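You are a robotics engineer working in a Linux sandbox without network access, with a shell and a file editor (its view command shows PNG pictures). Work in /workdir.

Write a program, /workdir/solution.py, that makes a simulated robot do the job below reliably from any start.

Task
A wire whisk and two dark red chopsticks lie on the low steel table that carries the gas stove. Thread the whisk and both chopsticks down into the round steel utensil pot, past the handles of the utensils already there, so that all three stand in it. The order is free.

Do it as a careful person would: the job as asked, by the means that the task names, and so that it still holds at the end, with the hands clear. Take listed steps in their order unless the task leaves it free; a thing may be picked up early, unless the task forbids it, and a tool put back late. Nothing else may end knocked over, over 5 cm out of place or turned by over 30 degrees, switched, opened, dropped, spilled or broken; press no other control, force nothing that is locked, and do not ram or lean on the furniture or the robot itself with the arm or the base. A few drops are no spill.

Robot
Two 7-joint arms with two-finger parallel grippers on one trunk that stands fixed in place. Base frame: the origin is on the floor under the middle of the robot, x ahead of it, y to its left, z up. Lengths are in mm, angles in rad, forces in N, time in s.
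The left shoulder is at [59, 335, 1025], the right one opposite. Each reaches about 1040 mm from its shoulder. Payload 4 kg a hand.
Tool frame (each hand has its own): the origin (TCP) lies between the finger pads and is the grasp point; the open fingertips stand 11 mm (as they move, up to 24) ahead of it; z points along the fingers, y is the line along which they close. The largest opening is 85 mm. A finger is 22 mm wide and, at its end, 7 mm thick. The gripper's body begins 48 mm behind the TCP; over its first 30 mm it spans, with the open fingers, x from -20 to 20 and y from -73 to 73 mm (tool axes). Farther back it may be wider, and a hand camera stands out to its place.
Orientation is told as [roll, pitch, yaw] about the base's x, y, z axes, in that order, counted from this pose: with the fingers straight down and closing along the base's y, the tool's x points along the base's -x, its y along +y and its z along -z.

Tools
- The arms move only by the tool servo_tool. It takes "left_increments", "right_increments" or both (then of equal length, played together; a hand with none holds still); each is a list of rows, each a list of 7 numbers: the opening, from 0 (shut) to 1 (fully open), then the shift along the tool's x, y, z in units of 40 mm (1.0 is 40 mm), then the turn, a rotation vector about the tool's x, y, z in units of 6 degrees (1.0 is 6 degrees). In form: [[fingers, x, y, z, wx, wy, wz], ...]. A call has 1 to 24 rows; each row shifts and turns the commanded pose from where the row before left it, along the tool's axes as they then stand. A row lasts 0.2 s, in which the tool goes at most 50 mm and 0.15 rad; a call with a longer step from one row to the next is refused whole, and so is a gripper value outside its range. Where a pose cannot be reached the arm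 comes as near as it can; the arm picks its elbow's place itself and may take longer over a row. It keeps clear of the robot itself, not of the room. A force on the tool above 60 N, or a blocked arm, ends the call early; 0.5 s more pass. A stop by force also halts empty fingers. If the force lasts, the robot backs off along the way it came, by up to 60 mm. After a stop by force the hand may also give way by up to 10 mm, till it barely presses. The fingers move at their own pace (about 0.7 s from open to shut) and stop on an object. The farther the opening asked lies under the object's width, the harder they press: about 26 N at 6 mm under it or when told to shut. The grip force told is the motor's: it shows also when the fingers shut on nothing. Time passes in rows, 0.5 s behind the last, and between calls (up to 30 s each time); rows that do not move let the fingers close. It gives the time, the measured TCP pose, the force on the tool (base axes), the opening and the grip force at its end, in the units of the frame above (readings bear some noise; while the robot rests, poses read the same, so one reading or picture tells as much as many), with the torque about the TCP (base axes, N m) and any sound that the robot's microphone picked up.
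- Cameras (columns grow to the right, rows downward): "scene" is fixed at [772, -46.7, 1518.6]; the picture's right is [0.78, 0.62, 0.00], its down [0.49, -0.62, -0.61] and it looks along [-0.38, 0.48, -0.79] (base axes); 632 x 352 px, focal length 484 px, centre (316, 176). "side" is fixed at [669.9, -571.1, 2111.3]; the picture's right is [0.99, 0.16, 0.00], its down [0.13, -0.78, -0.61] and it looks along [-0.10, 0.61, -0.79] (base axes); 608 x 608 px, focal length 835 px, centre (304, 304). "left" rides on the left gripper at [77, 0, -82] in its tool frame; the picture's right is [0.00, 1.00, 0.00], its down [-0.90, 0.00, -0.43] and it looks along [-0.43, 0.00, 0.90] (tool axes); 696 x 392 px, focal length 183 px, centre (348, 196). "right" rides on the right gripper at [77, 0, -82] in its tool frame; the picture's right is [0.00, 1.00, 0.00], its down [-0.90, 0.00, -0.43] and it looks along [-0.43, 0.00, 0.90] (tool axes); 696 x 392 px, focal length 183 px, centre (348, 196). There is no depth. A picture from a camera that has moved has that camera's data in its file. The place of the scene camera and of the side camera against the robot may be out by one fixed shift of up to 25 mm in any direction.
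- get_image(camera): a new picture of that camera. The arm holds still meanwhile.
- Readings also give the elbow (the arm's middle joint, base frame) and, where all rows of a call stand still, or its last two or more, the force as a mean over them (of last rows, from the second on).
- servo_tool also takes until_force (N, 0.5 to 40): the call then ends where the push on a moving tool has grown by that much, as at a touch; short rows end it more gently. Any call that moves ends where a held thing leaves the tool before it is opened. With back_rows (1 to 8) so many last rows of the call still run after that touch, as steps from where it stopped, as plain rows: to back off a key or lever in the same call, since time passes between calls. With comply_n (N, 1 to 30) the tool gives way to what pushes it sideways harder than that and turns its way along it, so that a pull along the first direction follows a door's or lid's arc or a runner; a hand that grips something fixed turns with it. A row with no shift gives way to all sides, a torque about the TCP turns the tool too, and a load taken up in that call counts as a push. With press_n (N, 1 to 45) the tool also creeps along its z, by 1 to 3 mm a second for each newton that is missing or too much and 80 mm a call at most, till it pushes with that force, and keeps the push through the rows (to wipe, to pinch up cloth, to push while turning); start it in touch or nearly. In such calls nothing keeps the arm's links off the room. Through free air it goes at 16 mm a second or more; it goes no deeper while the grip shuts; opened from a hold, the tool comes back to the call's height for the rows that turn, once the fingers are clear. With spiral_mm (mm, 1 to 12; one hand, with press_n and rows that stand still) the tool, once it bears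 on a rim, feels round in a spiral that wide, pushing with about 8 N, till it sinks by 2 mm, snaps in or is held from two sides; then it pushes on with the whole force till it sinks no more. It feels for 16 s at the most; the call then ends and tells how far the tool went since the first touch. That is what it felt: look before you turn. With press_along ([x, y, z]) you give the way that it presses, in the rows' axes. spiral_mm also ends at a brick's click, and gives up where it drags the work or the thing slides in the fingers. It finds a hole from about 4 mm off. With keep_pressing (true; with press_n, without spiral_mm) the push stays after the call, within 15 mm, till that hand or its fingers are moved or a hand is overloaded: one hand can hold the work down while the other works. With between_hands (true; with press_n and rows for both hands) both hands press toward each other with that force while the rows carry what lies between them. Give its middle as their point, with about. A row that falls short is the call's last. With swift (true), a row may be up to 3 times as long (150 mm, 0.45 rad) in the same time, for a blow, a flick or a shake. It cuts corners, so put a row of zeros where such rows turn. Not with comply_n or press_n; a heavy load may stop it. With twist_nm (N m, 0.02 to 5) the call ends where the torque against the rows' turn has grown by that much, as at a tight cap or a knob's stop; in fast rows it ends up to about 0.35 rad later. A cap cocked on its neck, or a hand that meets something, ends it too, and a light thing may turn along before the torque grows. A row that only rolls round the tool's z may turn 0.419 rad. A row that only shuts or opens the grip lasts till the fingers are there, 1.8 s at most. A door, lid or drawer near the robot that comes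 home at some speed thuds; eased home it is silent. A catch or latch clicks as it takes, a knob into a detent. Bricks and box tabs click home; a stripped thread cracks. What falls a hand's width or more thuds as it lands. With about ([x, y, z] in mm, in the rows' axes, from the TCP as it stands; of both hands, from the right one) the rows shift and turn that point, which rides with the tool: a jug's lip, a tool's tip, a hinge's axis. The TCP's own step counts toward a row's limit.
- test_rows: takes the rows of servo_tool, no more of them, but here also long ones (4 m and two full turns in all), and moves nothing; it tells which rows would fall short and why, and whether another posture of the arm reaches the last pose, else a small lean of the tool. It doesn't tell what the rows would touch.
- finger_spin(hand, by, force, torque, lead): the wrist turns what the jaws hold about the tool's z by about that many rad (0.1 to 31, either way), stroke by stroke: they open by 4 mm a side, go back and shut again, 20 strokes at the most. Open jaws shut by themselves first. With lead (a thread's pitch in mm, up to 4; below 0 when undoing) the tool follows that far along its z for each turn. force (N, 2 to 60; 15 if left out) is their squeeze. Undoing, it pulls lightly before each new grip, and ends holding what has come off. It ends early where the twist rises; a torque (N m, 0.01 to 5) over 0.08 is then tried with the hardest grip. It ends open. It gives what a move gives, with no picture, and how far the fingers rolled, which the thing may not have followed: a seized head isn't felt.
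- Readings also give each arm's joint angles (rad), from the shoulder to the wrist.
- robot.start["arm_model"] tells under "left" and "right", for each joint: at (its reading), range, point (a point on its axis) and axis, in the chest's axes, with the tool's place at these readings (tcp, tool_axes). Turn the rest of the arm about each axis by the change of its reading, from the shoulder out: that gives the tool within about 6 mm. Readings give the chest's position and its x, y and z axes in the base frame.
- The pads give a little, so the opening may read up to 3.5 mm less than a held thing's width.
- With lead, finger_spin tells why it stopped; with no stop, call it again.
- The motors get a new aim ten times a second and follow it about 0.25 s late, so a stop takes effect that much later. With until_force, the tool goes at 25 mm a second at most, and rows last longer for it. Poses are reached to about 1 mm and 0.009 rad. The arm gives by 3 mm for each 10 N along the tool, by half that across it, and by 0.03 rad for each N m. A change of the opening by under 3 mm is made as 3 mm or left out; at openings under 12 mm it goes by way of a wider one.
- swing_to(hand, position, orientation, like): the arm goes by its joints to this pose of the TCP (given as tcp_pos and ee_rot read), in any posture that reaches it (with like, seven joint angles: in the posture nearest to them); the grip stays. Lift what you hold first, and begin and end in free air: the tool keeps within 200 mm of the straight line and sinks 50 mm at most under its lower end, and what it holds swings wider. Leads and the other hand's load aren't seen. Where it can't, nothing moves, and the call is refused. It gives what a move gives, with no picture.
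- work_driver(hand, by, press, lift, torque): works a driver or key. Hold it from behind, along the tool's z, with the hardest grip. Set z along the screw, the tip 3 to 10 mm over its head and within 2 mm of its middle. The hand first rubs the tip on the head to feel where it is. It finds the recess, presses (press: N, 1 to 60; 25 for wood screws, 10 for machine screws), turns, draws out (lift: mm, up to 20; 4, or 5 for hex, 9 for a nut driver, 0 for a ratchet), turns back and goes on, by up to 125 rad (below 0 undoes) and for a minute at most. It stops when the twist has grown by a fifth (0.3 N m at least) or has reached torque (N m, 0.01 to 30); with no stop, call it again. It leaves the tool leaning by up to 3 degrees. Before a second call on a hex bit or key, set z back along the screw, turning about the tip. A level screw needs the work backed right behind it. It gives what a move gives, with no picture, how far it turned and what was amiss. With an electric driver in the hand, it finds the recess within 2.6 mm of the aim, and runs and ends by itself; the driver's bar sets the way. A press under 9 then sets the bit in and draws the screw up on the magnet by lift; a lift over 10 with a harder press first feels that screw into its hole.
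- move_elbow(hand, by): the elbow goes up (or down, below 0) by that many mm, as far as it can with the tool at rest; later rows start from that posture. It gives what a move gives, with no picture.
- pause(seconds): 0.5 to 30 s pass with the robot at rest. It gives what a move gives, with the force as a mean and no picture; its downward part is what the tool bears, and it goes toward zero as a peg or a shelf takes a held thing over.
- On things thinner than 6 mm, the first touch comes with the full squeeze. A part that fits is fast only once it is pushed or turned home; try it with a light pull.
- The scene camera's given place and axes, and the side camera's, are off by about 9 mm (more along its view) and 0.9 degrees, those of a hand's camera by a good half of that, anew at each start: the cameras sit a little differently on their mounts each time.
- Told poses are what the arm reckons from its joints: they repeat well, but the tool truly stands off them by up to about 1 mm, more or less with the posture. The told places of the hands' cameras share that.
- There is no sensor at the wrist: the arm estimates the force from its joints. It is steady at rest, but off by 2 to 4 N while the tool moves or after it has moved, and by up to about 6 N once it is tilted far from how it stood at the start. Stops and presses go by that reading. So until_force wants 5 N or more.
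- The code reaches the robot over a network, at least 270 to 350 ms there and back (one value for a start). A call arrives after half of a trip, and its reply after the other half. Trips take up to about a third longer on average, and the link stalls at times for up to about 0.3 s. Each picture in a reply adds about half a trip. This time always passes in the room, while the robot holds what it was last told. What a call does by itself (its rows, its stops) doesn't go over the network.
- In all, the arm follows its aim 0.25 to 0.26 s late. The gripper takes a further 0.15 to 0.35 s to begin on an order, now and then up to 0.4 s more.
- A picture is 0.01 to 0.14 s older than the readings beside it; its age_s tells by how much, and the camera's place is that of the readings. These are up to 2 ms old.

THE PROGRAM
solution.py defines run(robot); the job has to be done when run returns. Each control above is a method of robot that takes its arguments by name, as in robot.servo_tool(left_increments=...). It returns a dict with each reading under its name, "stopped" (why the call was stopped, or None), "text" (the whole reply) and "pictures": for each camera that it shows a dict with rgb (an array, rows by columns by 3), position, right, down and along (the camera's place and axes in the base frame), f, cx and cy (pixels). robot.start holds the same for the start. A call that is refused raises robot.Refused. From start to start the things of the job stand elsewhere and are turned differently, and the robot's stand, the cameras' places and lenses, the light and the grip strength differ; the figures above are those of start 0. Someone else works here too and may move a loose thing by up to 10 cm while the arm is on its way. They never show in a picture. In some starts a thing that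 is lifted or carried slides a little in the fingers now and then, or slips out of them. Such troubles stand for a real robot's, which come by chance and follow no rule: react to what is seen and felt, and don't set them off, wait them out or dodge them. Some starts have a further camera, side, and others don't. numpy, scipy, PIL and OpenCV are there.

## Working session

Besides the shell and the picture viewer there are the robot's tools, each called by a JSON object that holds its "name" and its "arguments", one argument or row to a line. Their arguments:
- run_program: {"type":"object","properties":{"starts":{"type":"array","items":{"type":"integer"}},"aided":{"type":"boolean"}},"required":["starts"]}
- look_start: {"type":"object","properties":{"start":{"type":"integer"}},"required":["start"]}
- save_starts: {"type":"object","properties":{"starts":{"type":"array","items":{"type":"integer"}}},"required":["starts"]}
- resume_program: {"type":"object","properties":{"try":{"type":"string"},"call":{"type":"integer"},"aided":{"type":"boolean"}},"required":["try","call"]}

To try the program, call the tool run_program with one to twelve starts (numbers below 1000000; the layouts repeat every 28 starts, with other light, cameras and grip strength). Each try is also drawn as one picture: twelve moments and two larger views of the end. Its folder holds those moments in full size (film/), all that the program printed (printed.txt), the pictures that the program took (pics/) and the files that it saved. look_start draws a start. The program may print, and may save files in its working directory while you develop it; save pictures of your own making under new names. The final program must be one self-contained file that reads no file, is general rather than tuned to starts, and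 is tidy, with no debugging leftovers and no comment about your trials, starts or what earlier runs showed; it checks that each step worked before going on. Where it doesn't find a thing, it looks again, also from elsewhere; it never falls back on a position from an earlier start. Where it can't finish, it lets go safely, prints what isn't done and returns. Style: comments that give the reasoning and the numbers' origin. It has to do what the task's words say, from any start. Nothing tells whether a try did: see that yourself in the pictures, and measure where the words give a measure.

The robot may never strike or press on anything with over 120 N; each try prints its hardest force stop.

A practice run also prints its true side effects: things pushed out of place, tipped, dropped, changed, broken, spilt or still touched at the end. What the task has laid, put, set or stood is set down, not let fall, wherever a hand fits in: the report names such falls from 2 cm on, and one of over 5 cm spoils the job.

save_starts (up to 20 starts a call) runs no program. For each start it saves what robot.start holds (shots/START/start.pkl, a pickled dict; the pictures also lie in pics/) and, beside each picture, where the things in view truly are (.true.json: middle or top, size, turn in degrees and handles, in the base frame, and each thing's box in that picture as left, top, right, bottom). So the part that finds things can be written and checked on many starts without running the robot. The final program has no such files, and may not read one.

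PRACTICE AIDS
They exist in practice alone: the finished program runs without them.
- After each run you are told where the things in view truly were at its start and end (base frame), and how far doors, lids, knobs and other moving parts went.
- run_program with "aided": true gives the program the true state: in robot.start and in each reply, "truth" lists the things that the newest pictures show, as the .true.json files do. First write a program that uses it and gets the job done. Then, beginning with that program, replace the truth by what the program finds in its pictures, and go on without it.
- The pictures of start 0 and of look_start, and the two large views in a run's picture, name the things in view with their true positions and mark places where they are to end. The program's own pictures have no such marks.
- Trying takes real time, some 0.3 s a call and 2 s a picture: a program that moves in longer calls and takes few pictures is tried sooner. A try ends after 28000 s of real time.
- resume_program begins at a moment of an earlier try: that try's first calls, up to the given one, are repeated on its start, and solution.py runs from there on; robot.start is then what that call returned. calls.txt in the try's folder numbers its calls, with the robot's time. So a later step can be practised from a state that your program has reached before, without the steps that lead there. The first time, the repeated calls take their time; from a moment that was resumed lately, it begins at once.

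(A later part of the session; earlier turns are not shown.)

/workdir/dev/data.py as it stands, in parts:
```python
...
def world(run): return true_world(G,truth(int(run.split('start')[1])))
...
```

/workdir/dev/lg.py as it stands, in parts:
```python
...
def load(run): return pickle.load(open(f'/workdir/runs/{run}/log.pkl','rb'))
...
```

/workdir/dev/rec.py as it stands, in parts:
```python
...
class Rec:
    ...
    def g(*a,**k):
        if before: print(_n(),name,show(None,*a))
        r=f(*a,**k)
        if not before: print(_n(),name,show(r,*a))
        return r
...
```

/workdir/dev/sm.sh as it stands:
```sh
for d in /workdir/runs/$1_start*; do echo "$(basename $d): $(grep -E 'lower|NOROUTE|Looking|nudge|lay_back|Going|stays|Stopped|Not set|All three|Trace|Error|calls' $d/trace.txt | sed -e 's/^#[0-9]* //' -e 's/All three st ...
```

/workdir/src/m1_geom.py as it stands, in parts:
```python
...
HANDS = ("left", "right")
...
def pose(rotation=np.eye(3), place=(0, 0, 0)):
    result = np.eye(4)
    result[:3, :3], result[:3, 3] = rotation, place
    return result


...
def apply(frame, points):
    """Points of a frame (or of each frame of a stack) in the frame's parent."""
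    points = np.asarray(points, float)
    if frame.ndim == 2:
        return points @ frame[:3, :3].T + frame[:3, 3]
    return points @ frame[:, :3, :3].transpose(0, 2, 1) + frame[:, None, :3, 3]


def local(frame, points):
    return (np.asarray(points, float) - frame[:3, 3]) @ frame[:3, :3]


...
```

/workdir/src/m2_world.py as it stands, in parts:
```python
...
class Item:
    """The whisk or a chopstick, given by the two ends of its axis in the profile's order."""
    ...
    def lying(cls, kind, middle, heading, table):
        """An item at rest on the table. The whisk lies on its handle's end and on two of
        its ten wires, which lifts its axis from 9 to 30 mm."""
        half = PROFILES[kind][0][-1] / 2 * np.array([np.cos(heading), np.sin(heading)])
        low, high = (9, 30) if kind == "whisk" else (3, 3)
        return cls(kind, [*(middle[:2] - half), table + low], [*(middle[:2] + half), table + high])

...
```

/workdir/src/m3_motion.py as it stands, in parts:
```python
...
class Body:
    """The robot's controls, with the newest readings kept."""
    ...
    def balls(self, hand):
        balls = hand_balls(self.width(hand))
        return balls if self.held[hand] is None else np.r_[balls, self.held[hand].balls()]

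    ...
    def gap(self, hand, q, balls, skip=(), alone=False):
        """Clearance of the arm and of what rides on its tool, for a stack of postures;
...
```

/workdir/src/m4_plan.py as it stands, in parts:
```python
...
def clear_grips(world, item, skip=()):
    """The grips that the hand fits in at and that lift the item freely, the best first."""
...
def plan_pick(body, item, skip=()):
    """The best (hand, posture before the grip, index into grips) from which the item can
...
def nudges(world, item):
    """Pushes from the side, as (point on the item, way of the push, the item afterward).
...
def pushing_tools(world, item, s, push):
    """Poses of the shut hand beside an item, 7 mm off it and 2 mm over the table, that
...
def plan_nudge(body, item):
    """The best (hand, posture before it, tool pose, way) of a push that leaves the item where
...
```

{"name": "run_program", "arguments": {
  "starts": [29,30,31,32,33,34,35,36,37,38,39,40],
  "aided": true
}}

```text
start 29: the program ran to its end; ended at 827 s after 338 calls; force stops 0; side effects: none; picture: runs/017_start29/film.png
truly, at the start (base frame, mm): whisk middle [646.0, -15.0, 707.0], turned -177.0 degrees; utensil pot top [935.0, 15.0, 684.0], turned 0.0 degrees; red lacquer chopstick middle [706.0, -199.0, 683.0], turned 0.0 degrees; red lacquer chopstick middle [630.0, -120.0, 683.0], turned 0.0 degrees; near burner knob middle [532.0, 295.0, 789.0], turned to 0.0 degrees (shut 0.0, open 160.0); black wok middle [712.0, 236.0, 912.0], turned -132.0 degrees; glass wok lid middle [765.0, 295.0, 984.0], turned 0.0 degrees; slotted wooden block middle [845.0, -115.0, 750.0], turned 0.0 degrees; steel skimmer middle [916.0, -30.0, 811.0], turned 64.0 degrees; steel ladle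 middle [932.0, -32.0, 820.0], turned 60.0 degrees
truly, at the end (base frame, mm): whisk middle [947.0, 48.0, 814.0], turned 37.0 degrees; utensil pot top [935.0, 15.0, 684.0], turned 0.0 degrees; red lacquer chopstick middle [917.0, 29.0, 788.0], turned -130.0 degrees; red lacquer chopstick middle [913.0, 34.0, 788.0], turned -131.0 degrees; far burner knob middle [532.0, 630.0, 789.0], turned to 0.0 degrees (shut 0.0, open 160.0)
truly, parts that move: near burner knob turns from 0 (shut) to 160 (open) degrees: 0 at the start, 0 to 0 on the way, 0 at the end; far burner knob turns from 0 (shut) to 160 (open) degrees: 0 at the start, 0 to 0 on the way, 0 at the end; steel worktop first drawer slides from 0 (shut) to 464 (open) mm: 0 at the start, 0 to 0 on the way, 0 at the end; steel worktop first left door turns from 0 (shut) to 92 (open) degrees: 0 at the start, 0 to 0 on the way, 0 at the end

start 30: the program ran to its end; ended at 605 s after 246 calls; force stops 0; side effects: none; picture: runs/017_start30/film.png
truly, at the start (base frame, mm): whisk middle [680.0, -70.0, 707.0], turned 0.0 degrees; utensil pot top [935.0, -35.0, 684.0], turned 0.0 degrees; red lacquer chopstick middle [685.0, -252.0, 683.0], turned 167.0 degrees; red lacquer chopstick middle [630.0, -170.0, 683.0], turned 0.0 degrees; black wok middle [712.0, 186.0, 912.0], turned -132.0 degrees; near burner knob middle [532.0, 245.0, 789.0], turned to 0.0 degrees (shut 0.0, open 160.0); glass wok lid middle [765.0, 245.0, 984.0], turned 0.0 degrees
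truly, at the end (base frame, mm): whisk middle [934.0, -2.0, 819.0], turned 29.0 degrees; utensil pot top [935.0, -35.0, 684.0], turned 0.0 degrees; red lacquer chopstick middle [907.0, -11.0, 783.0], turned 72.0 degrees; red lacquer chopstick middle [917.0, -20.0, 783.0], turned -111.0 degrees; far burner knob middle [532.0, 580.0, 789.0], turned to 0.0 degrees (shut 0.0, open 160.0)
truly, parts that move: near burner knob turns from 0 (shut) to 160 (open) degrees: 0 at the start, 0 to 0 on the way, 0 at the end; far burner knob turns from 0 (shut) to 160 (open) degrees: 0 at the start, 0 to 0 on the way, 0 at the end; steel worktop first drawer slides from 0 (shut) to 464 (open) mm: 0 at the start, 0 to 0 on the way, 0 at the end; steel worktop first left door turns from 0 (shut) to 92 (open) degrees: 0 at the start, 0 to 0 on the way, 0 at the end

start 31: the program ran to its end; ended at 593 s after 243 calls; force stops 0; side effects: none; picture: runs/017_start31/film.png
truly, at the start (base frame, mm): whisk middle [740.0, 51.0, 707.0], turned -5.0 degrees; utensil pot top [985.0, 15.0, 684.0], turned 0.0 degrees; red lacquer chopstick middle [759.0, -211.0, 683.0], turned 7.0 degrees; red lacquer chopstick middle [680.0, -120.0, 683.0], turned 0.0 degrees; near burner knob middle [582.0, 295.0, 789.0], turned to 0.0 degrees (shut 0.0, open 160.0); black wok middle [762.0, 236.0, 912.0], turned -132.0 degrees; glass wok lid middle [815.0, 295.0, 984.0], turned 0.0 degrees
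truly, at the end (base frame, mm): whisk middle [986.0, 49.0, 819.0], turned 25.0 degrees; utensil pot top [985.0, 15.0, 684.0], turned 0.0 degrees; red lacquer chopstick middle [962.0, 41.0, 782.0], turned -114.0 degrees; red lacquer chopstick middle [953.0, 44.0, 787.0], turned -113.0 degrees
truly, parts that move: near burner knob turns from 0 (shut) to 160 (open) degrees: 0 at the start, 0 to 0 on the way, 0 at the end; far burner knob turns from 0 (shut) to 160 (open) degrees: 0 at the start, 0 to 0 on the way, 0 at the end; steel worktop first drawer slides from 0 (shut) to 464 (open) mm: 0 at the start, 0 to 0 on the way, 0 at the end; steel worktop first left door turns from 0 (shut) to 92 (open) degrees: 0 at the start, 0 to 0 on the way, 0 at the end

start 32: the program ran to its end; ended at 659 s after 263 calls; force stops 0; side effects: none; picture: runs/017_start32/film.png
truly, at the start (base frame, mm): whisk middle [634.0, 82.0, 707.0], turned -167.0 degrees; red lacquer chopstick middle [647.0, -139.0, 683.0], turned -3.0 degrees; red lacquer chopstick middle [630.0, -70.0, 683.0], turned 0.0 degrees; near burner knob middle [532.0, 345.0, 789.0], turned to 0.0 degrees (shut 0.0, open 160.0); black wok middle [712.0, 286.0, 912.0], turned -132.0 degrees; glass wok lid middle [765.0, 345.0, 984.0], turned 0.0 degrees; slotted wooden block middle [845.0, -65.0, 750.0], turned 0.0 degrees
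truly, at the end (base frame, mm): whisk middle [914.0, 94.0, 817.0], turned 66.0 degrees; red lacquer chopstick middle [897.0, 84.0, 790.0], turned -107.0 degrees; red lacquer chopstick middle [895.0, 90.0, 790.0], turned -105.0 degrees
truly, parts that move: near burner knob turns from 0 (shut) to 160 (open) degrees: 0 at the start, 0 to 0 on the way, 0 at the end; steel worktop first drawer slides from 0 (shut) to 464 (open) mm: 0 at the start, 0 to 0 on the way, 0 at the end; steel worktop first left door turns from 0 (shut) to 92 (open) degrees: 0 at the start, 0 to 0 on the way, 0 at the end

start 33: the program ran to its end; ended at 857 s after 334 calls; force stops 0; side effects: none; picture: runs/017_start33/film.png
truly, at the start (base frame, mm): whisk middle [680.0, 80.0, 707.0], turned 0.0 degrees; utensil pot top [935.0, 115.0, 684.0], turned 0.0 degrees; red lacquer chopstick middle [630.0, -100.0, 683.0], turned 0.0 degrees; red lacquer chopstick middle [645.0, 168.0, 683.0], turned -166.0 degrees; near burner knob middle [532.0, 395.0, 789.0], turned to 0.0 degrees (shut 0.0, open 160.0); black wok middle [712.0, 336.0, 912.0], turned -132.0 degrees; glass wok lid middle [765.0, 395.0, 984.0], turned 0.0 degrees; far burner knob middle [532.0, 730.0, 789.0], turned to 0.0 degrees (shut 0.0, open 160.0); slotted wooden block middle [845.0, -15.0, 750.0], turned 0.0 degrees
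truly, at the end (base frame, mm): whisk middle [934.0, 157.0, 817.0], turned 20.0 degrees; utensil pot top [934.0, 118.0, 684.0], turned 2.0 degrees; red lacquer chopstick middle [903.0, 140.0, 784.0], turned 75.0 degrees; red lacquer chopstick middle [911.0, 137.0, 780.0], turned 78.0 degrees
truly, parts that move: near burner knob turns from 0 (shut) to 160 (open) degrees: 0 at the start, 0 to 0 on the way, 0 at the end; far burner knob turns from 0 (shut) to 160 (open) degrees: 0 at the start, 0 to 0 on the way, 0 at the end; steel worktop first drawer slides from 0 (shut) to 464 (open) mm: 0 at the start, 0 to 0 on the way, 0 at the end; steel worktop first left door turns from 0 (shut) to 92 (open) degrees: 0 at the start, 0 to 0 on the way, 0 at the end

start 34: the program ran to its end; ended at 725 s after 307 calls; force stops 0; side effects: none; picture: runs/017_start34/film.png
truly, at the start (base frame, mm): whisk middle [680.0, -70.0, 707.0], turned 0.0 degrees; red lacquer chopstick middle [716.0, -271.0, 683.0], turned -176.0 degrees; red lacquer chopstick middle [705.0, 7.0, 683.0], turned 178.0 degrees; near burner knob middle [532.0, 245.0, 789.0], turned to 0.0 degrees (shut 0.0, open 160.0); black wok middle [712.0, 186.0, 912.0], turned -132.0 degrees; glass wok lid middle [765.0, 245.0, 984.0], turned 0.0 degrees
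truly, at the end (base frame, mm): whisk middle [931.0, 1.0, 819.0], turned 29.0 degrees; red lacquer chopstick middle [901.0, -11.0, 786.0], turned 73.0 degrees; red lacquer chopstick middle [910.0, -18.0, 780.0], turned 84.0 degrees; far burner knob middle [532.0, 580.0, 789.0], turned to 0.0 degrees (shut 0.0, open 160.0)
truly, parts that move: near burner knob turns from 0 (shut) to 160 (open) degrees: 0 at the start, 0 to 0 on the way, 0 at the end; far burner knob turns from 0 (shut) to 160 (open) degrees: 0 at the start, 0 to 0 on the way, 0 at the end; steel worktop first drawer slides from 0 (shut) to 464 (open) mm: 0 at the start, 0 to 0 on the way, 0 at the end; steel worktop first left door turns from 0 (shut) to 92 (open) degrees: 0 at the start, 0 to 0 on the way, 0 at the end

start 35: the program ran to its end; ended at 566 s after 231 calls; force stops 0; side effects: none; picture: runs/017_start35/film.png
truly, at the start (base frame, mm): whisk middle [656.0, 29.0, 707.0], turned -58.0 degrees; red lacquer chopstick middle [680.0, -150.0, 683.0], turned 0.0 degrees; red lacquer chopstick middle [775.0, -126.0, 683.0], turned -180.0 degrees; near burner knob middle [582.0, 345.0, 789.0], turned to 0.0 degrees (shut 0.0, open 160.0); black wok middle [762.0, 286.0, 912.0], turned -132.0 degrees; glass wok lid middle [815.0, 345.0, 984.0], turned 0.0 degrees
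truly, at the end (base frame, mm): whisk middle [988.0, 99.0, 820.0], turned 21.0 degrees; red lacquer chopstick middle [965.0, 89.0, 782.0], turned 62.0 degrees; red lacquer chopstick middle [959.0, 95.0, 785.0], turned 62.0 degrees
truly, parts that move: near burner knob turns from 0 (shut) to 160 (open) degrees: 0 at the start, 0 to 0 on the way, 0 at the end; steel worktop first drawer slides from 0 (shut) to 464 (open) mm: 0 at the start, 0 to 0 on the way, 0 at the end; steel worktop first left door turns from 0 (shut) to 92 (open) degrees: 0 at the start, 0 to 0 on the way, 0 at the end

start 36: the program ran to its end; ended at 604 s after 239 calls; force stops 0; side effects: none; picture: runs/017_start36/film.png
truly, at the start (base frame, mm): whisk middle [695.0, 130.0, 707.0], turned 177.0 degrees; red lacquer chopstick middle [678.0, -157.0, 683.0], turned 176.0 degrees; red lacquer chopstick middle [630.0, -70.0, 683.0], turned 0.0 degrees; near burner knob middle [532.0, 345.0, 789.0], turned to 0.0 degrees (shut 0.0, open 160.0); black wok middle [712.0, 286.0, 912.0], turned -132.0 degrees; glass wok lid middle [765.0, 345.0, 984.0], turned 0.0 degrees
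truly, at the end (base frame, mm): whisk middle [695.0, 130.0, 707.0], turned 177.0 degrees; red lacquer chopstick middle [923.0, 86.0, 781.0], turned 54.0 degrees; red lacquer chopstick middle [929.0, 93.0, 780.0], turned -139.0 degrees
truly, parts that move: near burner knob turns from 0 (shut) to 160 (open) degrees: 0 at the start, 0 to 0 on the way, 0 at the end; far burner knob turns from 0 (shut) to 160 (open) degrees: 0 at the start, 0 to 0 on the way, 0 at the end; steel worktop first drawer slides from 0 (shut) to 464 (open) mm: 0 at the start, 0 to 0 on the way, 0 at the end

start 37: the program ran to its end; ended at 741 s after 312 calls; force stops 0; side effects: none; picture: runs/017_start37/film.png
truly, at the start (base frame, mm): whisk middle [634.0, 35.0, 707.0], turned -175.0 degrees; utensil pot top [935.0, 15.0, 684.0], turned 0.0 degrees; red lacquer chopstick middle [630.0, -200.0, 683.0], turned 0.0 degrees; red lacquer chopstick middle [630.0, -120.0, 683.0], turned 0.0 degrees; near burner knob middle [532.0, 295.0, 789.0], turned to 0.0 degrees (shut 0.0, open 160.0); black wok middle [712.0, 236.0, 912.0], turned -132.0 degrees; glass wok lid middle [765.0, 295.0, 984.0], turned 0.0 degrees; slotted wooden block middle [845.0, -115.0, 750.0], turned 0.0 degrees; steel skimmer middle [916.0, -30.0, 811.0], turned 64.0 degrees; steel ladle middle [932.0, -32.0, 820.0], turned 60.0 degrees; steel worktop first drawer middle [750.0, -575.0, 648.0], slid to 0.0 (shut 0.0, open 464.0)
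truly, at the end (base frame, mm): whisk middle [936.0, 45.0, 819.0], turned 34.0 degrees; utensil pot top [935.0, 15.0, 684.0], turned 0.0 degrees; red lacquer chopstick middle [916.0, 31.0, 783.0], turned 67.0 degrees; red lacquer chopstick middle [905.0, 40.0, 784.0], turned -110.0 degrees; far burner knob middle [532.0, 630.0, 789.0], turned to 0.0 degrees (shut 0.0, open 160.0)
truly, parts that move: near burner knob turns from 0 (shut) to 160 (open) degrees: 0 at the start, 0 to 0 on the way, 0 at the end; steel worktop first drawer slides from 0 (shut) to 464 (open) mm: 0 at the start, 0 to 0 on the way, 0 at the end; far burner knob turns from 0 (shut) to 160 (open) degrees: 0 at the start, 0 to 0 on the way, 0 at the end; steel worktop first left door turns from 0 (shut) to 92 (open) degrees: 0 at the start, 0 to 0 on the way, 0 at the end; salt lid turns from 0 (shut) to 110 (open) degrees: -0 at the start, -0 to -0 on the way, -0 at the end; sugar lid turns from 0 (shut) to 110 (open) degrees: -0 at the start, -0 to -0 on the way, -0 at the end

start 38: the program ran to its end; ended at 589 s after 244 calls; force stops 0; side effects: none; picture: runs/017_start38/film.png
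truly, at the start (base frame, mm): whisk middle [674.0, 62.0, 707.0], turned -160.0 degrees; red lacquer chopstick middle [701.0, -221.0, 683.0], turned -9.0 degrees; red lacquer chopstick middle [630.0, -120.0, 683.0], turned 0.0 degrees; near burner knob middle [532.0, 295.0, 789.0], turned to 0.0 degrees (shut 0.0, open 160.0); black wok middle [712.0, 236.0, 912.0], turned -132.0 degrees; glass wok lid middle [765.0, 295.0, 984.0], turned 0.0 degrees; slotted wooden block middle [845.0, -115.0, 750.0], turned 0.0 degrees
truly, at the end (base frame, mm): whisk middle [941.0, 43.0, 819.0], turned 28.0 degrees; red lacquer chopstick middle [906.0, 41.0, 784.0], turned -111.0 degrees; red lacquer chopstick middle [914.0, 36.0, 780.0], turned -105.0 degrees; far burner knob middle [532.0, 630.0, 789.0], turned to 0.0 degrees (shut 0.0, open 160.0)
truly, parts that move: near burner knob turns from 0 (shut) to 160 (open) degrees: 0 at the start, 0 to 0 on the way, 0 at the end; far burner knob turns from 0 (shut) to 160 (open) degrees: 0 at the start, 0 to 0 on the way, 0 at the end; steel worktop first drawer slides from 0 (shut) to 464 (open) mm: 0 at the start, 0 to 0 on the way, 0 at the end

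start 39: the program ran to its end; ended at 692 s after 291 calls; force stops 0; side effects: none; picture: runs/017_start39/film.png
truly, at the start (base frame, mm): whisk middle [660.0, 152.0, 707.0], turned 10.0 degrees; red lacquer chopstick middle [651.0, -124.0, 683.0], turned -171.0 degrees; red lacquer chopstick middle [630.0, -20.0, 683.0], turned 0.0 degrees; near burner knob middle [532.0, 395.0, 789.0], turned to 0.0 degrees (shut 0.0, open 160.0); black wok middle [712.0, 336.0, 912.0], turned -132.0 degrees; glass wok lid middle [765.0, 395.0, 984.0], turned 0.0 degrees
truly, at the end (base frame, mm): whisk middle [931.0, 148.0, 818.0], turned 35.0 degrees; red lacquer chopstick middle [901.0, 134.0, 784.0], turned 83.0 degrees; red lacquer chopstick middle [912.0, 128.0, 779.0], turned -88.0 degrees
truly, parts that move: near burner knob turns from 0 (shut) to 160 (open) degrees: 0 at the start, 0 to 0 on the way, 0 at the end; steel worktop first drawer slides from 0 (shut) to 464 (open) mm: 0 at the start, 0 to 0 on the way, 0 at the end; steel worktop first left door turns from 0 (shut) to 92 (open) degrees: 0 at the start, 0 to 0 on the way, 0 at the end; salt lid turns from 0 (shut) to 110 (open) degrees: -0 at the start, -0 to -0 on the way, -0 at the end

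start 40: the program ran to its end; ended at 679 s after 267 calls; force stops 0; side effects: none; picture: runs/017_start40/film.png
truly, at the start (base frame, mm): whisk middle [680.0, -20.0, 707.0], turned 0.0 degrees; red lacquer chopstick middle [709.0, -216.0, 683.0], turned 174.0 degrees; red lacquer chopstick middle [630.0, -120.0, 683.0], turned 0.0 degrees; near burner knob middle [532.0, 295.0, 789.0], turned to 0.0 degrees (shut 0.0, open 160.0); black wok middle [712.0, 236.0, 912.0], turned -132.0 degrees; glass wok lid middle [765.0, 295.0, 984.0], turned 0.0 degrees
truly, at the end (base frame, mm): whisk middle [939.0, 43.0, 817.0], turned 42.0 degrees; red lacquer chopstick middle [907.0, 35.0, 782.0], turned 78.0 degrees; red lacquer chopstick middle [899.0, 38.0, 786.0], turned -104.0 degrees; far burner knob middle [532.0, 630.0, 789.0], turned to 0.0 degrees (shut 0.0, open 160.0)
truly, parts that move: near burner knob turns from 0 (shut) to 160 (open) degrees: 0 at the start, 0 to 0 on the way, 0 at the end; far burner knob turns from 0 (shut) to 160 (open) degrees: 0 at the start, 0 to 0 on the way, 0 at the end; steel worktop first drawer slides from 0 (shut) to 464 (open) mm: 0 at the start, 0 to 0 on the way, 0 at the end; steel worktop first left door turns from 0 (shut) to 92 (open) degrees: 0 at the start, 0 to 0 on the way, 0 at the end
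```

```bash
cd /workdir && sh dev/sm.sh 017; grep -v score_in runs/017_start36/trace.txt | cut -c1-170
```

```text
017_start29: lay_back |Looking again: a swing ended early: the hand is empty.|lay_back |Looking again: a swing ended early: stopped (right hand): the held thing left the tool; th|lower -14.5|lower 0.8|nudge ch[[97, 50], [317, 53]] right|lay_back |Looking again: a swing ended early: the hand is empty.|Looking again: the table is not where it was seen.|lower 1.1|OK|calls 336 t 826.9 cpu 74|
017_start30: lower -2.9|lower 0.8|Looking again: the fingers shut to 0.0 mm on the chopstick.|lower -2.4|OK|calls 247 t 604.5 cpu 54|
017_start31: lower -2.0|lower 0.1|nudge ch[[102, 26], [320, 53]] right|lower -0.7|OK|calls 242 t 592.4 cpu 51|
017_start32: lower -7.3|lay_back |Looking again: a swing ended early: the hand is empty.|lower 94.1|lower -0.2|lower 4.4|OK|calls 263 t 658.4 cpu 59|
017_start33: lay_back |Looking again: a swing ended early: the hand is empty.|nudge wh[[58, 200], [346, 221]] left|lower -7.8|lay_back |Looking again: a swing ended early: the hand is empty.|lower 3.3|nudge ch[[20, 50], [240, 50]] right|lower -0.5|OK|calls 335 t 857.0 cpu 68|
017_start34: lower 127.9|lower -0.1|nudge ch[[315, 303], [95, 312]] right|lay_back |Looking again: a swing ended early: the hand is empty.|lower -0.2|nudge ch[[108, 22], [327, 36]] right|lower 0.8|OK|calls 308 t 725.3 cpu 68|
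017_start35: lower 4.3|lower 0.9|nudge ch[[20, 50], [240, 50]] right|lower 0.8|OK|calls 231 t 565.4 cpu 52|
017_start36: lower 0.6|nudge ch[[287, 37], [68, 50]] right|nudge ch[[368, 17], [148, 30]] right|lower -0.8|Not set into the pot: whisk.|calls 239 t 603.7 cpu 65|
017_start37: lower -4.9|lay_back |Looking again: a swing ended early: the hand is empty.|lower 1.3|nudge ch[[19, 51], [239, 51]] right|lay_back |Looking again: a swing ended early: the hand is empty.|lower -2.6|OK|calls 312 t 741.2 cpu 66|
017_start38: lower -17.0|lower 2.5|nudge ch[[310, 12], [93, 48]] right|lower 0.5|OK|calls 243 t 588.7 cpu 55|
017_start39: lower -3.2|lay_back |Looking again: a swing ended early: the hand is empty.|lay_back |Looking again: a swing ended early: the hand is empty.|lower 3.4|nudge ch[[42, 9], [259, 43]] left|lower 2.8|OK|calls 292 t 692.1 cpu 62|
017_start40: Looking again: the whisk is no longer where it was.|NOROUTE right|lower -1.0|lower 1.3|nudge ch[[321, 23], [102, 47]] right|lower -0.2|OK|calls 268 t 678.7 cpu 75|
#23 place_furniture True n3 (498.5 -199.2 679.4|-0.3) (344.7 137.1 0.0|0.2) (433.9 266.6 0.0|0.7)
#38 place_furniture True n7 (499.7 -200.6 680.6|-0.1) (345.4 135.8 0.0|-0.3) (435.3 265.8 0.0|-0.0)
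#65 place_furniture True n14 (500.0 -200.8 680.8|-0.1) (345.1 135.7 0.0|-0.3) (435.0 265.8 0.0|-0.5)
#78 find_lying n3 ch[[19, 131], [239, 131]] ch[[287, 36], [68, 51]] wh[[342, 330], [53, 331]]
#78 pick ch[[19, 131], [239, 131]] left
#82 lying_shift [-0.1, -0.2]
#96 held_item p9.9 y-0.3 tip[184, -1, 55] -> p9.8 y-0.3 tip[184, -1, 55] 0.64 w5.9 foot[-21, 1, 180]
#99 held_item p9.8 y-0.3 tip[184, -1, 55] -> p9.7 y-0.3 tip[184, -1, 55] 0.63 w5.9 foot[-22, 3, 129]
#102 lower 0.6
#123 find_lying n3 ch[[287, 37], [68, 50]] wh[[343, 329], [54, 332]]
#123 nudge ch[[287, 37], [68, 50]] right
#133 lying_shift [-0.9, -0.0]
#153 find_lying n3 ch[[368, 17], [148, 30]] wh[[343, 330], [54, 335]]
#153 nudge ch[[368, 17], [148, 30]] right
#157 lying_shift [-1.6, 0.1]
#176 find_lying n3 ch[[369, 24], [155, 78]] wh[[343, 331], [54, 333]]
#176 pick ch[[369, 24], [155, 78]] right
#181 lying_shift [1.1, -0.9]
#195 held_item p9.9 y-0.0 tip[193, -1, 56] -> p9.8 y-0.0 tip[193, -1, 56] 0.45 w5.9 foot[-21, 3, 180]
#198 held_item p9.8 y-0.0 tip[193, -1, 56] -> p9.4 y-0.0 tip[193, -1, 55] 0.38 w5.9 foot[-23, 2, 129]
#201 lower -0.8
#221 find_lying n3 wh[[343, 330], [54, 333]]
#235 find_lying n3 wh[[343, 331], [54, 334]]
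Not set into the pot: whisk.
calls 239 t 603.7 cpu 65
```

```bash
cd /workdir/dev && cat t_all.py; cat > p36.py <<'E'
from data import *
import time
run='017_start36'; L=load(run); W=world(run)
class R: start=L[0][2]; Refused=Exception
b=Body(R); b.world=W; b.reading=L[234][2]; b.hands=list(HANDS); W.doubt=0
for e in ([[342,330],[53,331]],[[343,331],[54,334]],[[339,323],[51,338]]):
    e=np.array(e,float); d=e[1]-e[0]
    wh=Item.lying('whisk',apply(W.bay,[*e.mean(0),0]),np.arctan2(d[1],d[0]),W.table); W.lying=[wh]
    print('grips',[(round(g[2],1)) for g in clear_grips(W,wh)], plan_pick(b,wh) is not None)
    before=W.gap(pose()[None],wh.balls(),('table',wh))[0]; print('before',before)
    for s,push,after in nudges(W,wh):
        room=W.gap(pose()[None],after.balls(),('table',wh))[0]
        f=room>=min(before,4)-1 and clear_grips(W,after,(wh,))
        if f: print(s,push.round(),round(room),len(f),len(pushing_tools(W,wh,s,push)[0]),plan_pick(b,after,(wh,)) is not None)
print([t for t in L[0][2]['truth'] if t['name']=='whisk'][:1])
E
python p36.py
```

```text
from data import *
what=sys.argv.pop(); import t_hs, t_k3
from t_i import cmp
if 'h' in what:
    rng=np.random.default_rng(0); o=[]
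    for run,i,v,t,w,inpot in t_hs.cases():
        T=t.moved(v.tool)
        if inpot: o.append('IN %.2f'%red_share(v,T,np.arange(0,110,3))); continue
        F=facing(v,T,189); g=T.moved(F@small_moves(np.array([[0,0,0,0,rng.normal()*3,rng.normal()*3]]))[0]@np.linalg.inv(F))
        it,sc=held_chopstick(v,g); iv=np.linalg.inv(v.tool)
        o.append('p%.0f %.0f>%.0f y%.1f %.2f r%.2f'%(t_hs.desc(t)[0],t_hs.desc(g.moved(iv))[0],t_hs.desc(it.moved(iv))[0],t_hs.desc(it.moved(iv))[1]-t_hs.desc(t)[1],sc,red_share(v,it,np.arange(0,110,3))))
    print(' | '.join(o))
if 'p' in what:
    rng=np.random.default_rng(0); o=[]
    for run,i,t,same,v,S in t_k3.CASES:
        W=world(run); r=[]
        for d,a in (((2,2,0),.7),((3,-2,0),-1.5),((25,0,0),0),((-25,0,0),0),((0,25,0),0),((50,4,0),2)):
            F=pose(axes(Z,t.along),t.middle); g=t.moved(F@upright(d,a)@np.linalg.inv(F))
            sh=lying_shift(W,v,g); r.append('-' if sh is None else '%.0f'%abs(np.cross(t.along,g.moved(sh).ends-t.ends)[:,2]).max())
        o.append(t.kind[0]+' '+','.join(r))
    print(' | '.join(o))
if 's' in what:
    for run in RUNS[1:]:
        W=world(run)
        for S in surveys(run)[1:]:
            t0=time.time(); T=true_items(sum([v.truth for v in S],[])); I=find_lying(W,S)
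            print(run[4:],S[0].i,''.join(sorted(t.kind[0] for t in T)),' | '.join(it.kind[0]+' '+cmp(it,T) for it in I).replace('  ',' '),'' if len(I)==len(T) else 'COUNT',flush=True)
grips [] False
before 15.562207178908025
160 [ -0. -20.   0.] 36 8 0 True
160 [ -0. -35.   0.] 35 12 0 True
160 [ -0. -50.   0.] 35 16 0 True
160 [ -0. -65.   0.] 34 16 0 True
160 [ -0. -85.   0.] 34 16 0 True
180 [ -0. -20.   0.] 36 8 0 True
180 [ -0. -35.   0.] 36 9 0 True
180 [ -0. -50.   0.] 35 14 0 True
180 [ -0. -65.   0.] 35 16 0 True
180 [ -0. -85.   0.] 34 16 0 True
30 [ -0. -35.   0.] 15 1 0 False
30 [ -0. -50.   0.] 13 5 0 True
30 [ -0. -65.   0.] 11 5 0 True
30 [ -0. -85.   0.] 9 5 0 True
60 [ -0. -35.   0.] 14 3 1 True
60 [ -0. -50.   0.] 12 5 0 True
60 [ -0. -65.   0.] 10 5 0 True
60 [ -0. -85.   0.] 8 5 0 True
grips [] False
before 12.901214475240423
160 [ -0. -20.   0.] 35 8 0 True
160 [ -0. -35.   0.] 34 11 0 True
160 [ -1. -50.   0.] 34 16 0 True
160 [ -1. -65.   0.] 33 16 0 True
160 [ -1. -85.   0.] 33 16 0 True
180 [ -0. -20.   0.] 35 8 0 True
180 [ -0. -35.   0.] 35 8 0 True
180 [ -1. -50.   0.] 34 13 0 True
180 [ -1. -65.   0.] 34 16 0 True
180 [ -1. -85.   0.] 33 16 0 True
30 [ -1. -50.   0.] 10 3 0 True
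30 [ -1. -65.   0.] 8 5 0 True
30 [ -1. -85.   0.] 6 4 0 True
60 [ -0. -35.   0.] 11 1 1 False
60 [ -1. -50.   0.] 9 4 0 True
60 [ -1. -65.   0.] 7 5 0 True
60 [ -1. -85.   0.] 5 5 0 True
grips [] False
before 10.924415634431128
160 [ -1. -20.   0.] 39 8 0 True
160 [ -2. -35.   0.] 42 10 0 True
160 [ -3. -50.   0.] 42 14 0 True
160 [ -3. -65.   0.] 41 16 0 True
160 [ -4. -85.   0.] 40 16 0 True
180 [ -1. -20.   0.] 38 8 0 True
180 [ -2. -35.   0.] 41 8 0 True
180 [ -3. -50.   0.] 42 14 0 True
180 [ -3. -65.   0.] 41 16 0 True
180 [ -4. -85.   0.] 41 16 0 True
30 [ -2. -35.   0.] 9 1 3 False
30 [ -3. -50.   0.] 7 3 0 True
30 [ -3. -65.   0.] 6 4 0 True
30 [ -4. -85.   0.] 3 4 0 True
60 [ -2. -35.   0.] 8 1 1 False
60 [ -3. -50.   0.] 6 4 0 True
60 [ -3. -65.   0.] 4 4 0 True
[{'name': 'whisk', 'centre': [695.0, 130.0, 707.0], 'size': [289.0, 56.0, 53.0], 'yaw': 177.0, 'tilt': 0, 'foot_top_z': [680.0, 733.0], 'handles': [[775.0, 128.0, 694.0]]}]
```

View /workdir/runs/017_start36/film.png

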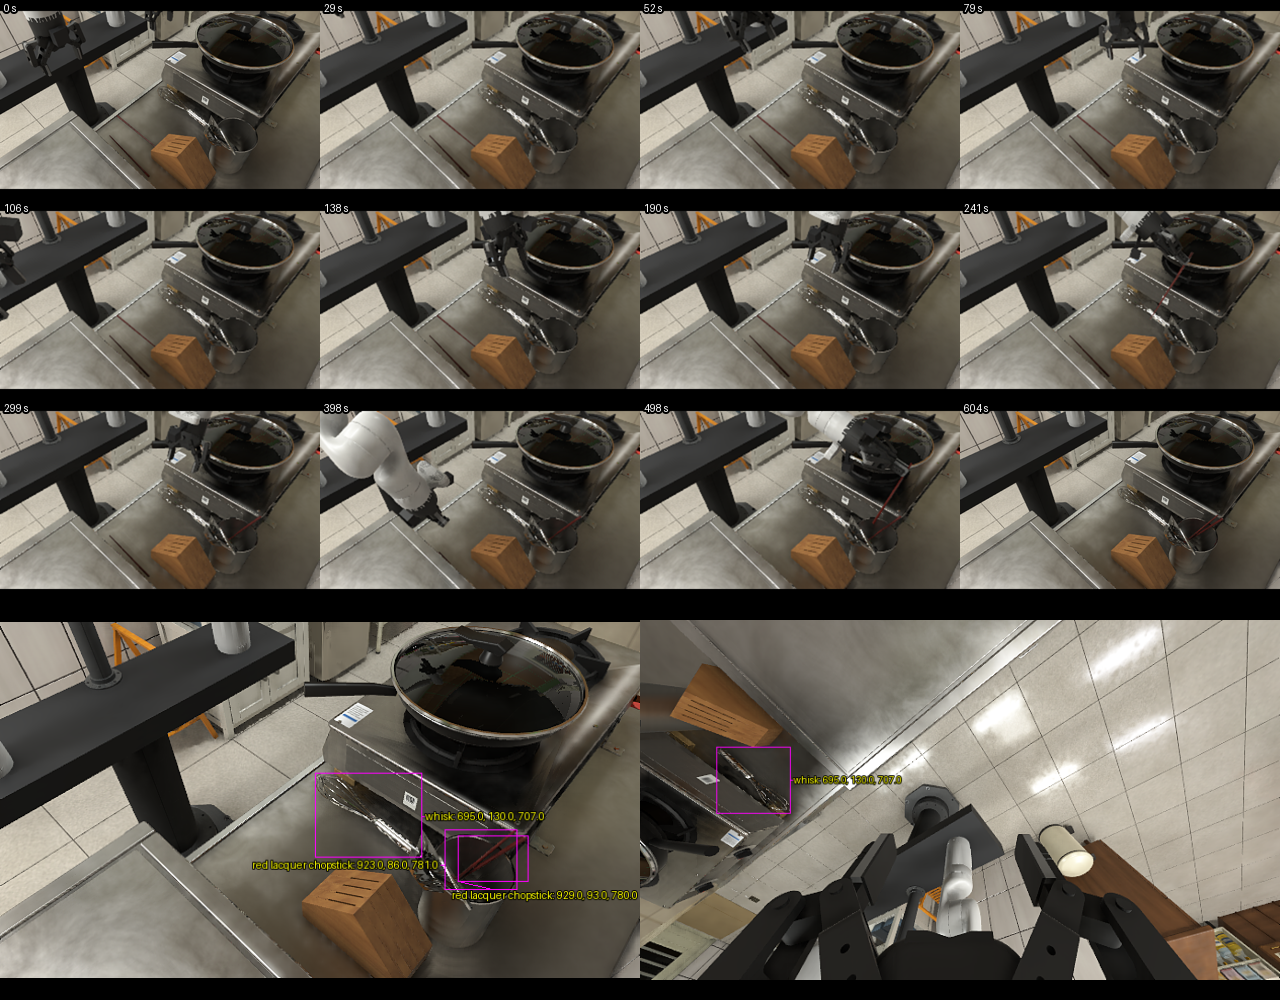

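```bash
cd /workdir/dev && cat > mc.py <<'E'
from data import *
import time
def placements(W,kind,n,seed=1):
    rng=np.random.default_rng(seed); out=[]
    while len(out)<n:
        m=[rng.uniform(80,330),rng.uniform(10,370),0]; a=rng.uniform(0,2*np.pi) if len(out)%2 else rng.normal()*.25+np.pi*rng.integers(2)
        it=Item.lying(kind,apply(W.bay,m),a,W.table); W.lying=[]
        b=it.balls(); b[:,2]+=8*(local(W.bay,b[:,:3])[:,0]<25)
        e=local(W.bay,it.ends)
        if W.gap(pose()[None],b,('table',))[0]>0 and e[:,0].min()>(-30 if kind=='whisk' else 18) and e[:,1].min()>4: out.append(it)
    return out
def setup(run):
    L=load(run); W=world(run)
    class R: start=L[0][2]; Refused=Exception
    b=Body(R); b.world=W; b.reading=[x[2] for x in L if 'left_width' in x[2]][-1]; b.hands=list(HANDS); W.doubt=0
    return b,W
if __name__=='__main__':
    b,W=setup(sys.argv[1]); kind=sys.argv[2]; c=collections.Counter(); t0=time.time()
    for it in placements(W,kind,int(sys.argv[3])):
        W.lying=[it]
        r='pick' if plan_pick(b,it) else 'nudge' if plan_nudge(b,it) else 'drag' if 'plan_drag' in G and plan_drag(b,it) else 'none'
        c[r]+=1
        if r=='none': print(local(W.bay,it.ends)[:,:2].round().astype(int).tolist(),len(clear_grips(W,it)),flush=True)
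    print(c,'%.0fs'%(time.time()-t0))
E
(OMP_NUM_THREADS=1 python mc.py 017_start36 whisk 120 > /tmp/w.txt &  OMP_NUM_THREADS=1 python mc.py 017_start36 chopstick 160 > /tmp/c.txt; wait); cat /tmp/w.txt /tmp/c.txt
```

```text
[[352, 364], [64, 340]] 0
[[284, 275], [7, 356]] 0
[[52, 45], [341, 42]] 0
[[294, 341], [5, 336]] 0
[[74, 341], [363, 345]] 0
[[412, 49], [123, 32]] 0
[[-14, 364], [271, 313]] 0
[[162, 10], [450, 27]] 0
[[85, 227], [373, 209]] 0
[[423, 26], [142, 93]] 0
[[35, 320], [323, 348]] 0
[[437, 347], [150, 310]] 0
[[390, 36], [101, 29]] 0
[[293, 352], [179, 86]] 0
[[281, 12], [-8, 12]] 0
[[157, 45], [446, 38]] 0
[[171, 72], [459, 59]] 0
Counter({'pick': 96, 'none': 17, 'nudge': 7}) 55s
[[115, 371], [334, 349]] 0
[[70, 359], [290, 343]] 0
[[206, 363], [426, 353]] 0
[[126, 367], [296, 228]] 6
[[196, 14], [416, 23]] 0
[[423, 343], [204, 362]] 0
[[353, 20], [134, 4]] 0
[[261, 358], [41, 349]] 0
[[358, 339], [139, 358]] 0
[[168, 12], [388, 23]] 0
Counter({'pick': 121, 'nudge': 29, 'none': 10}) 107s
```

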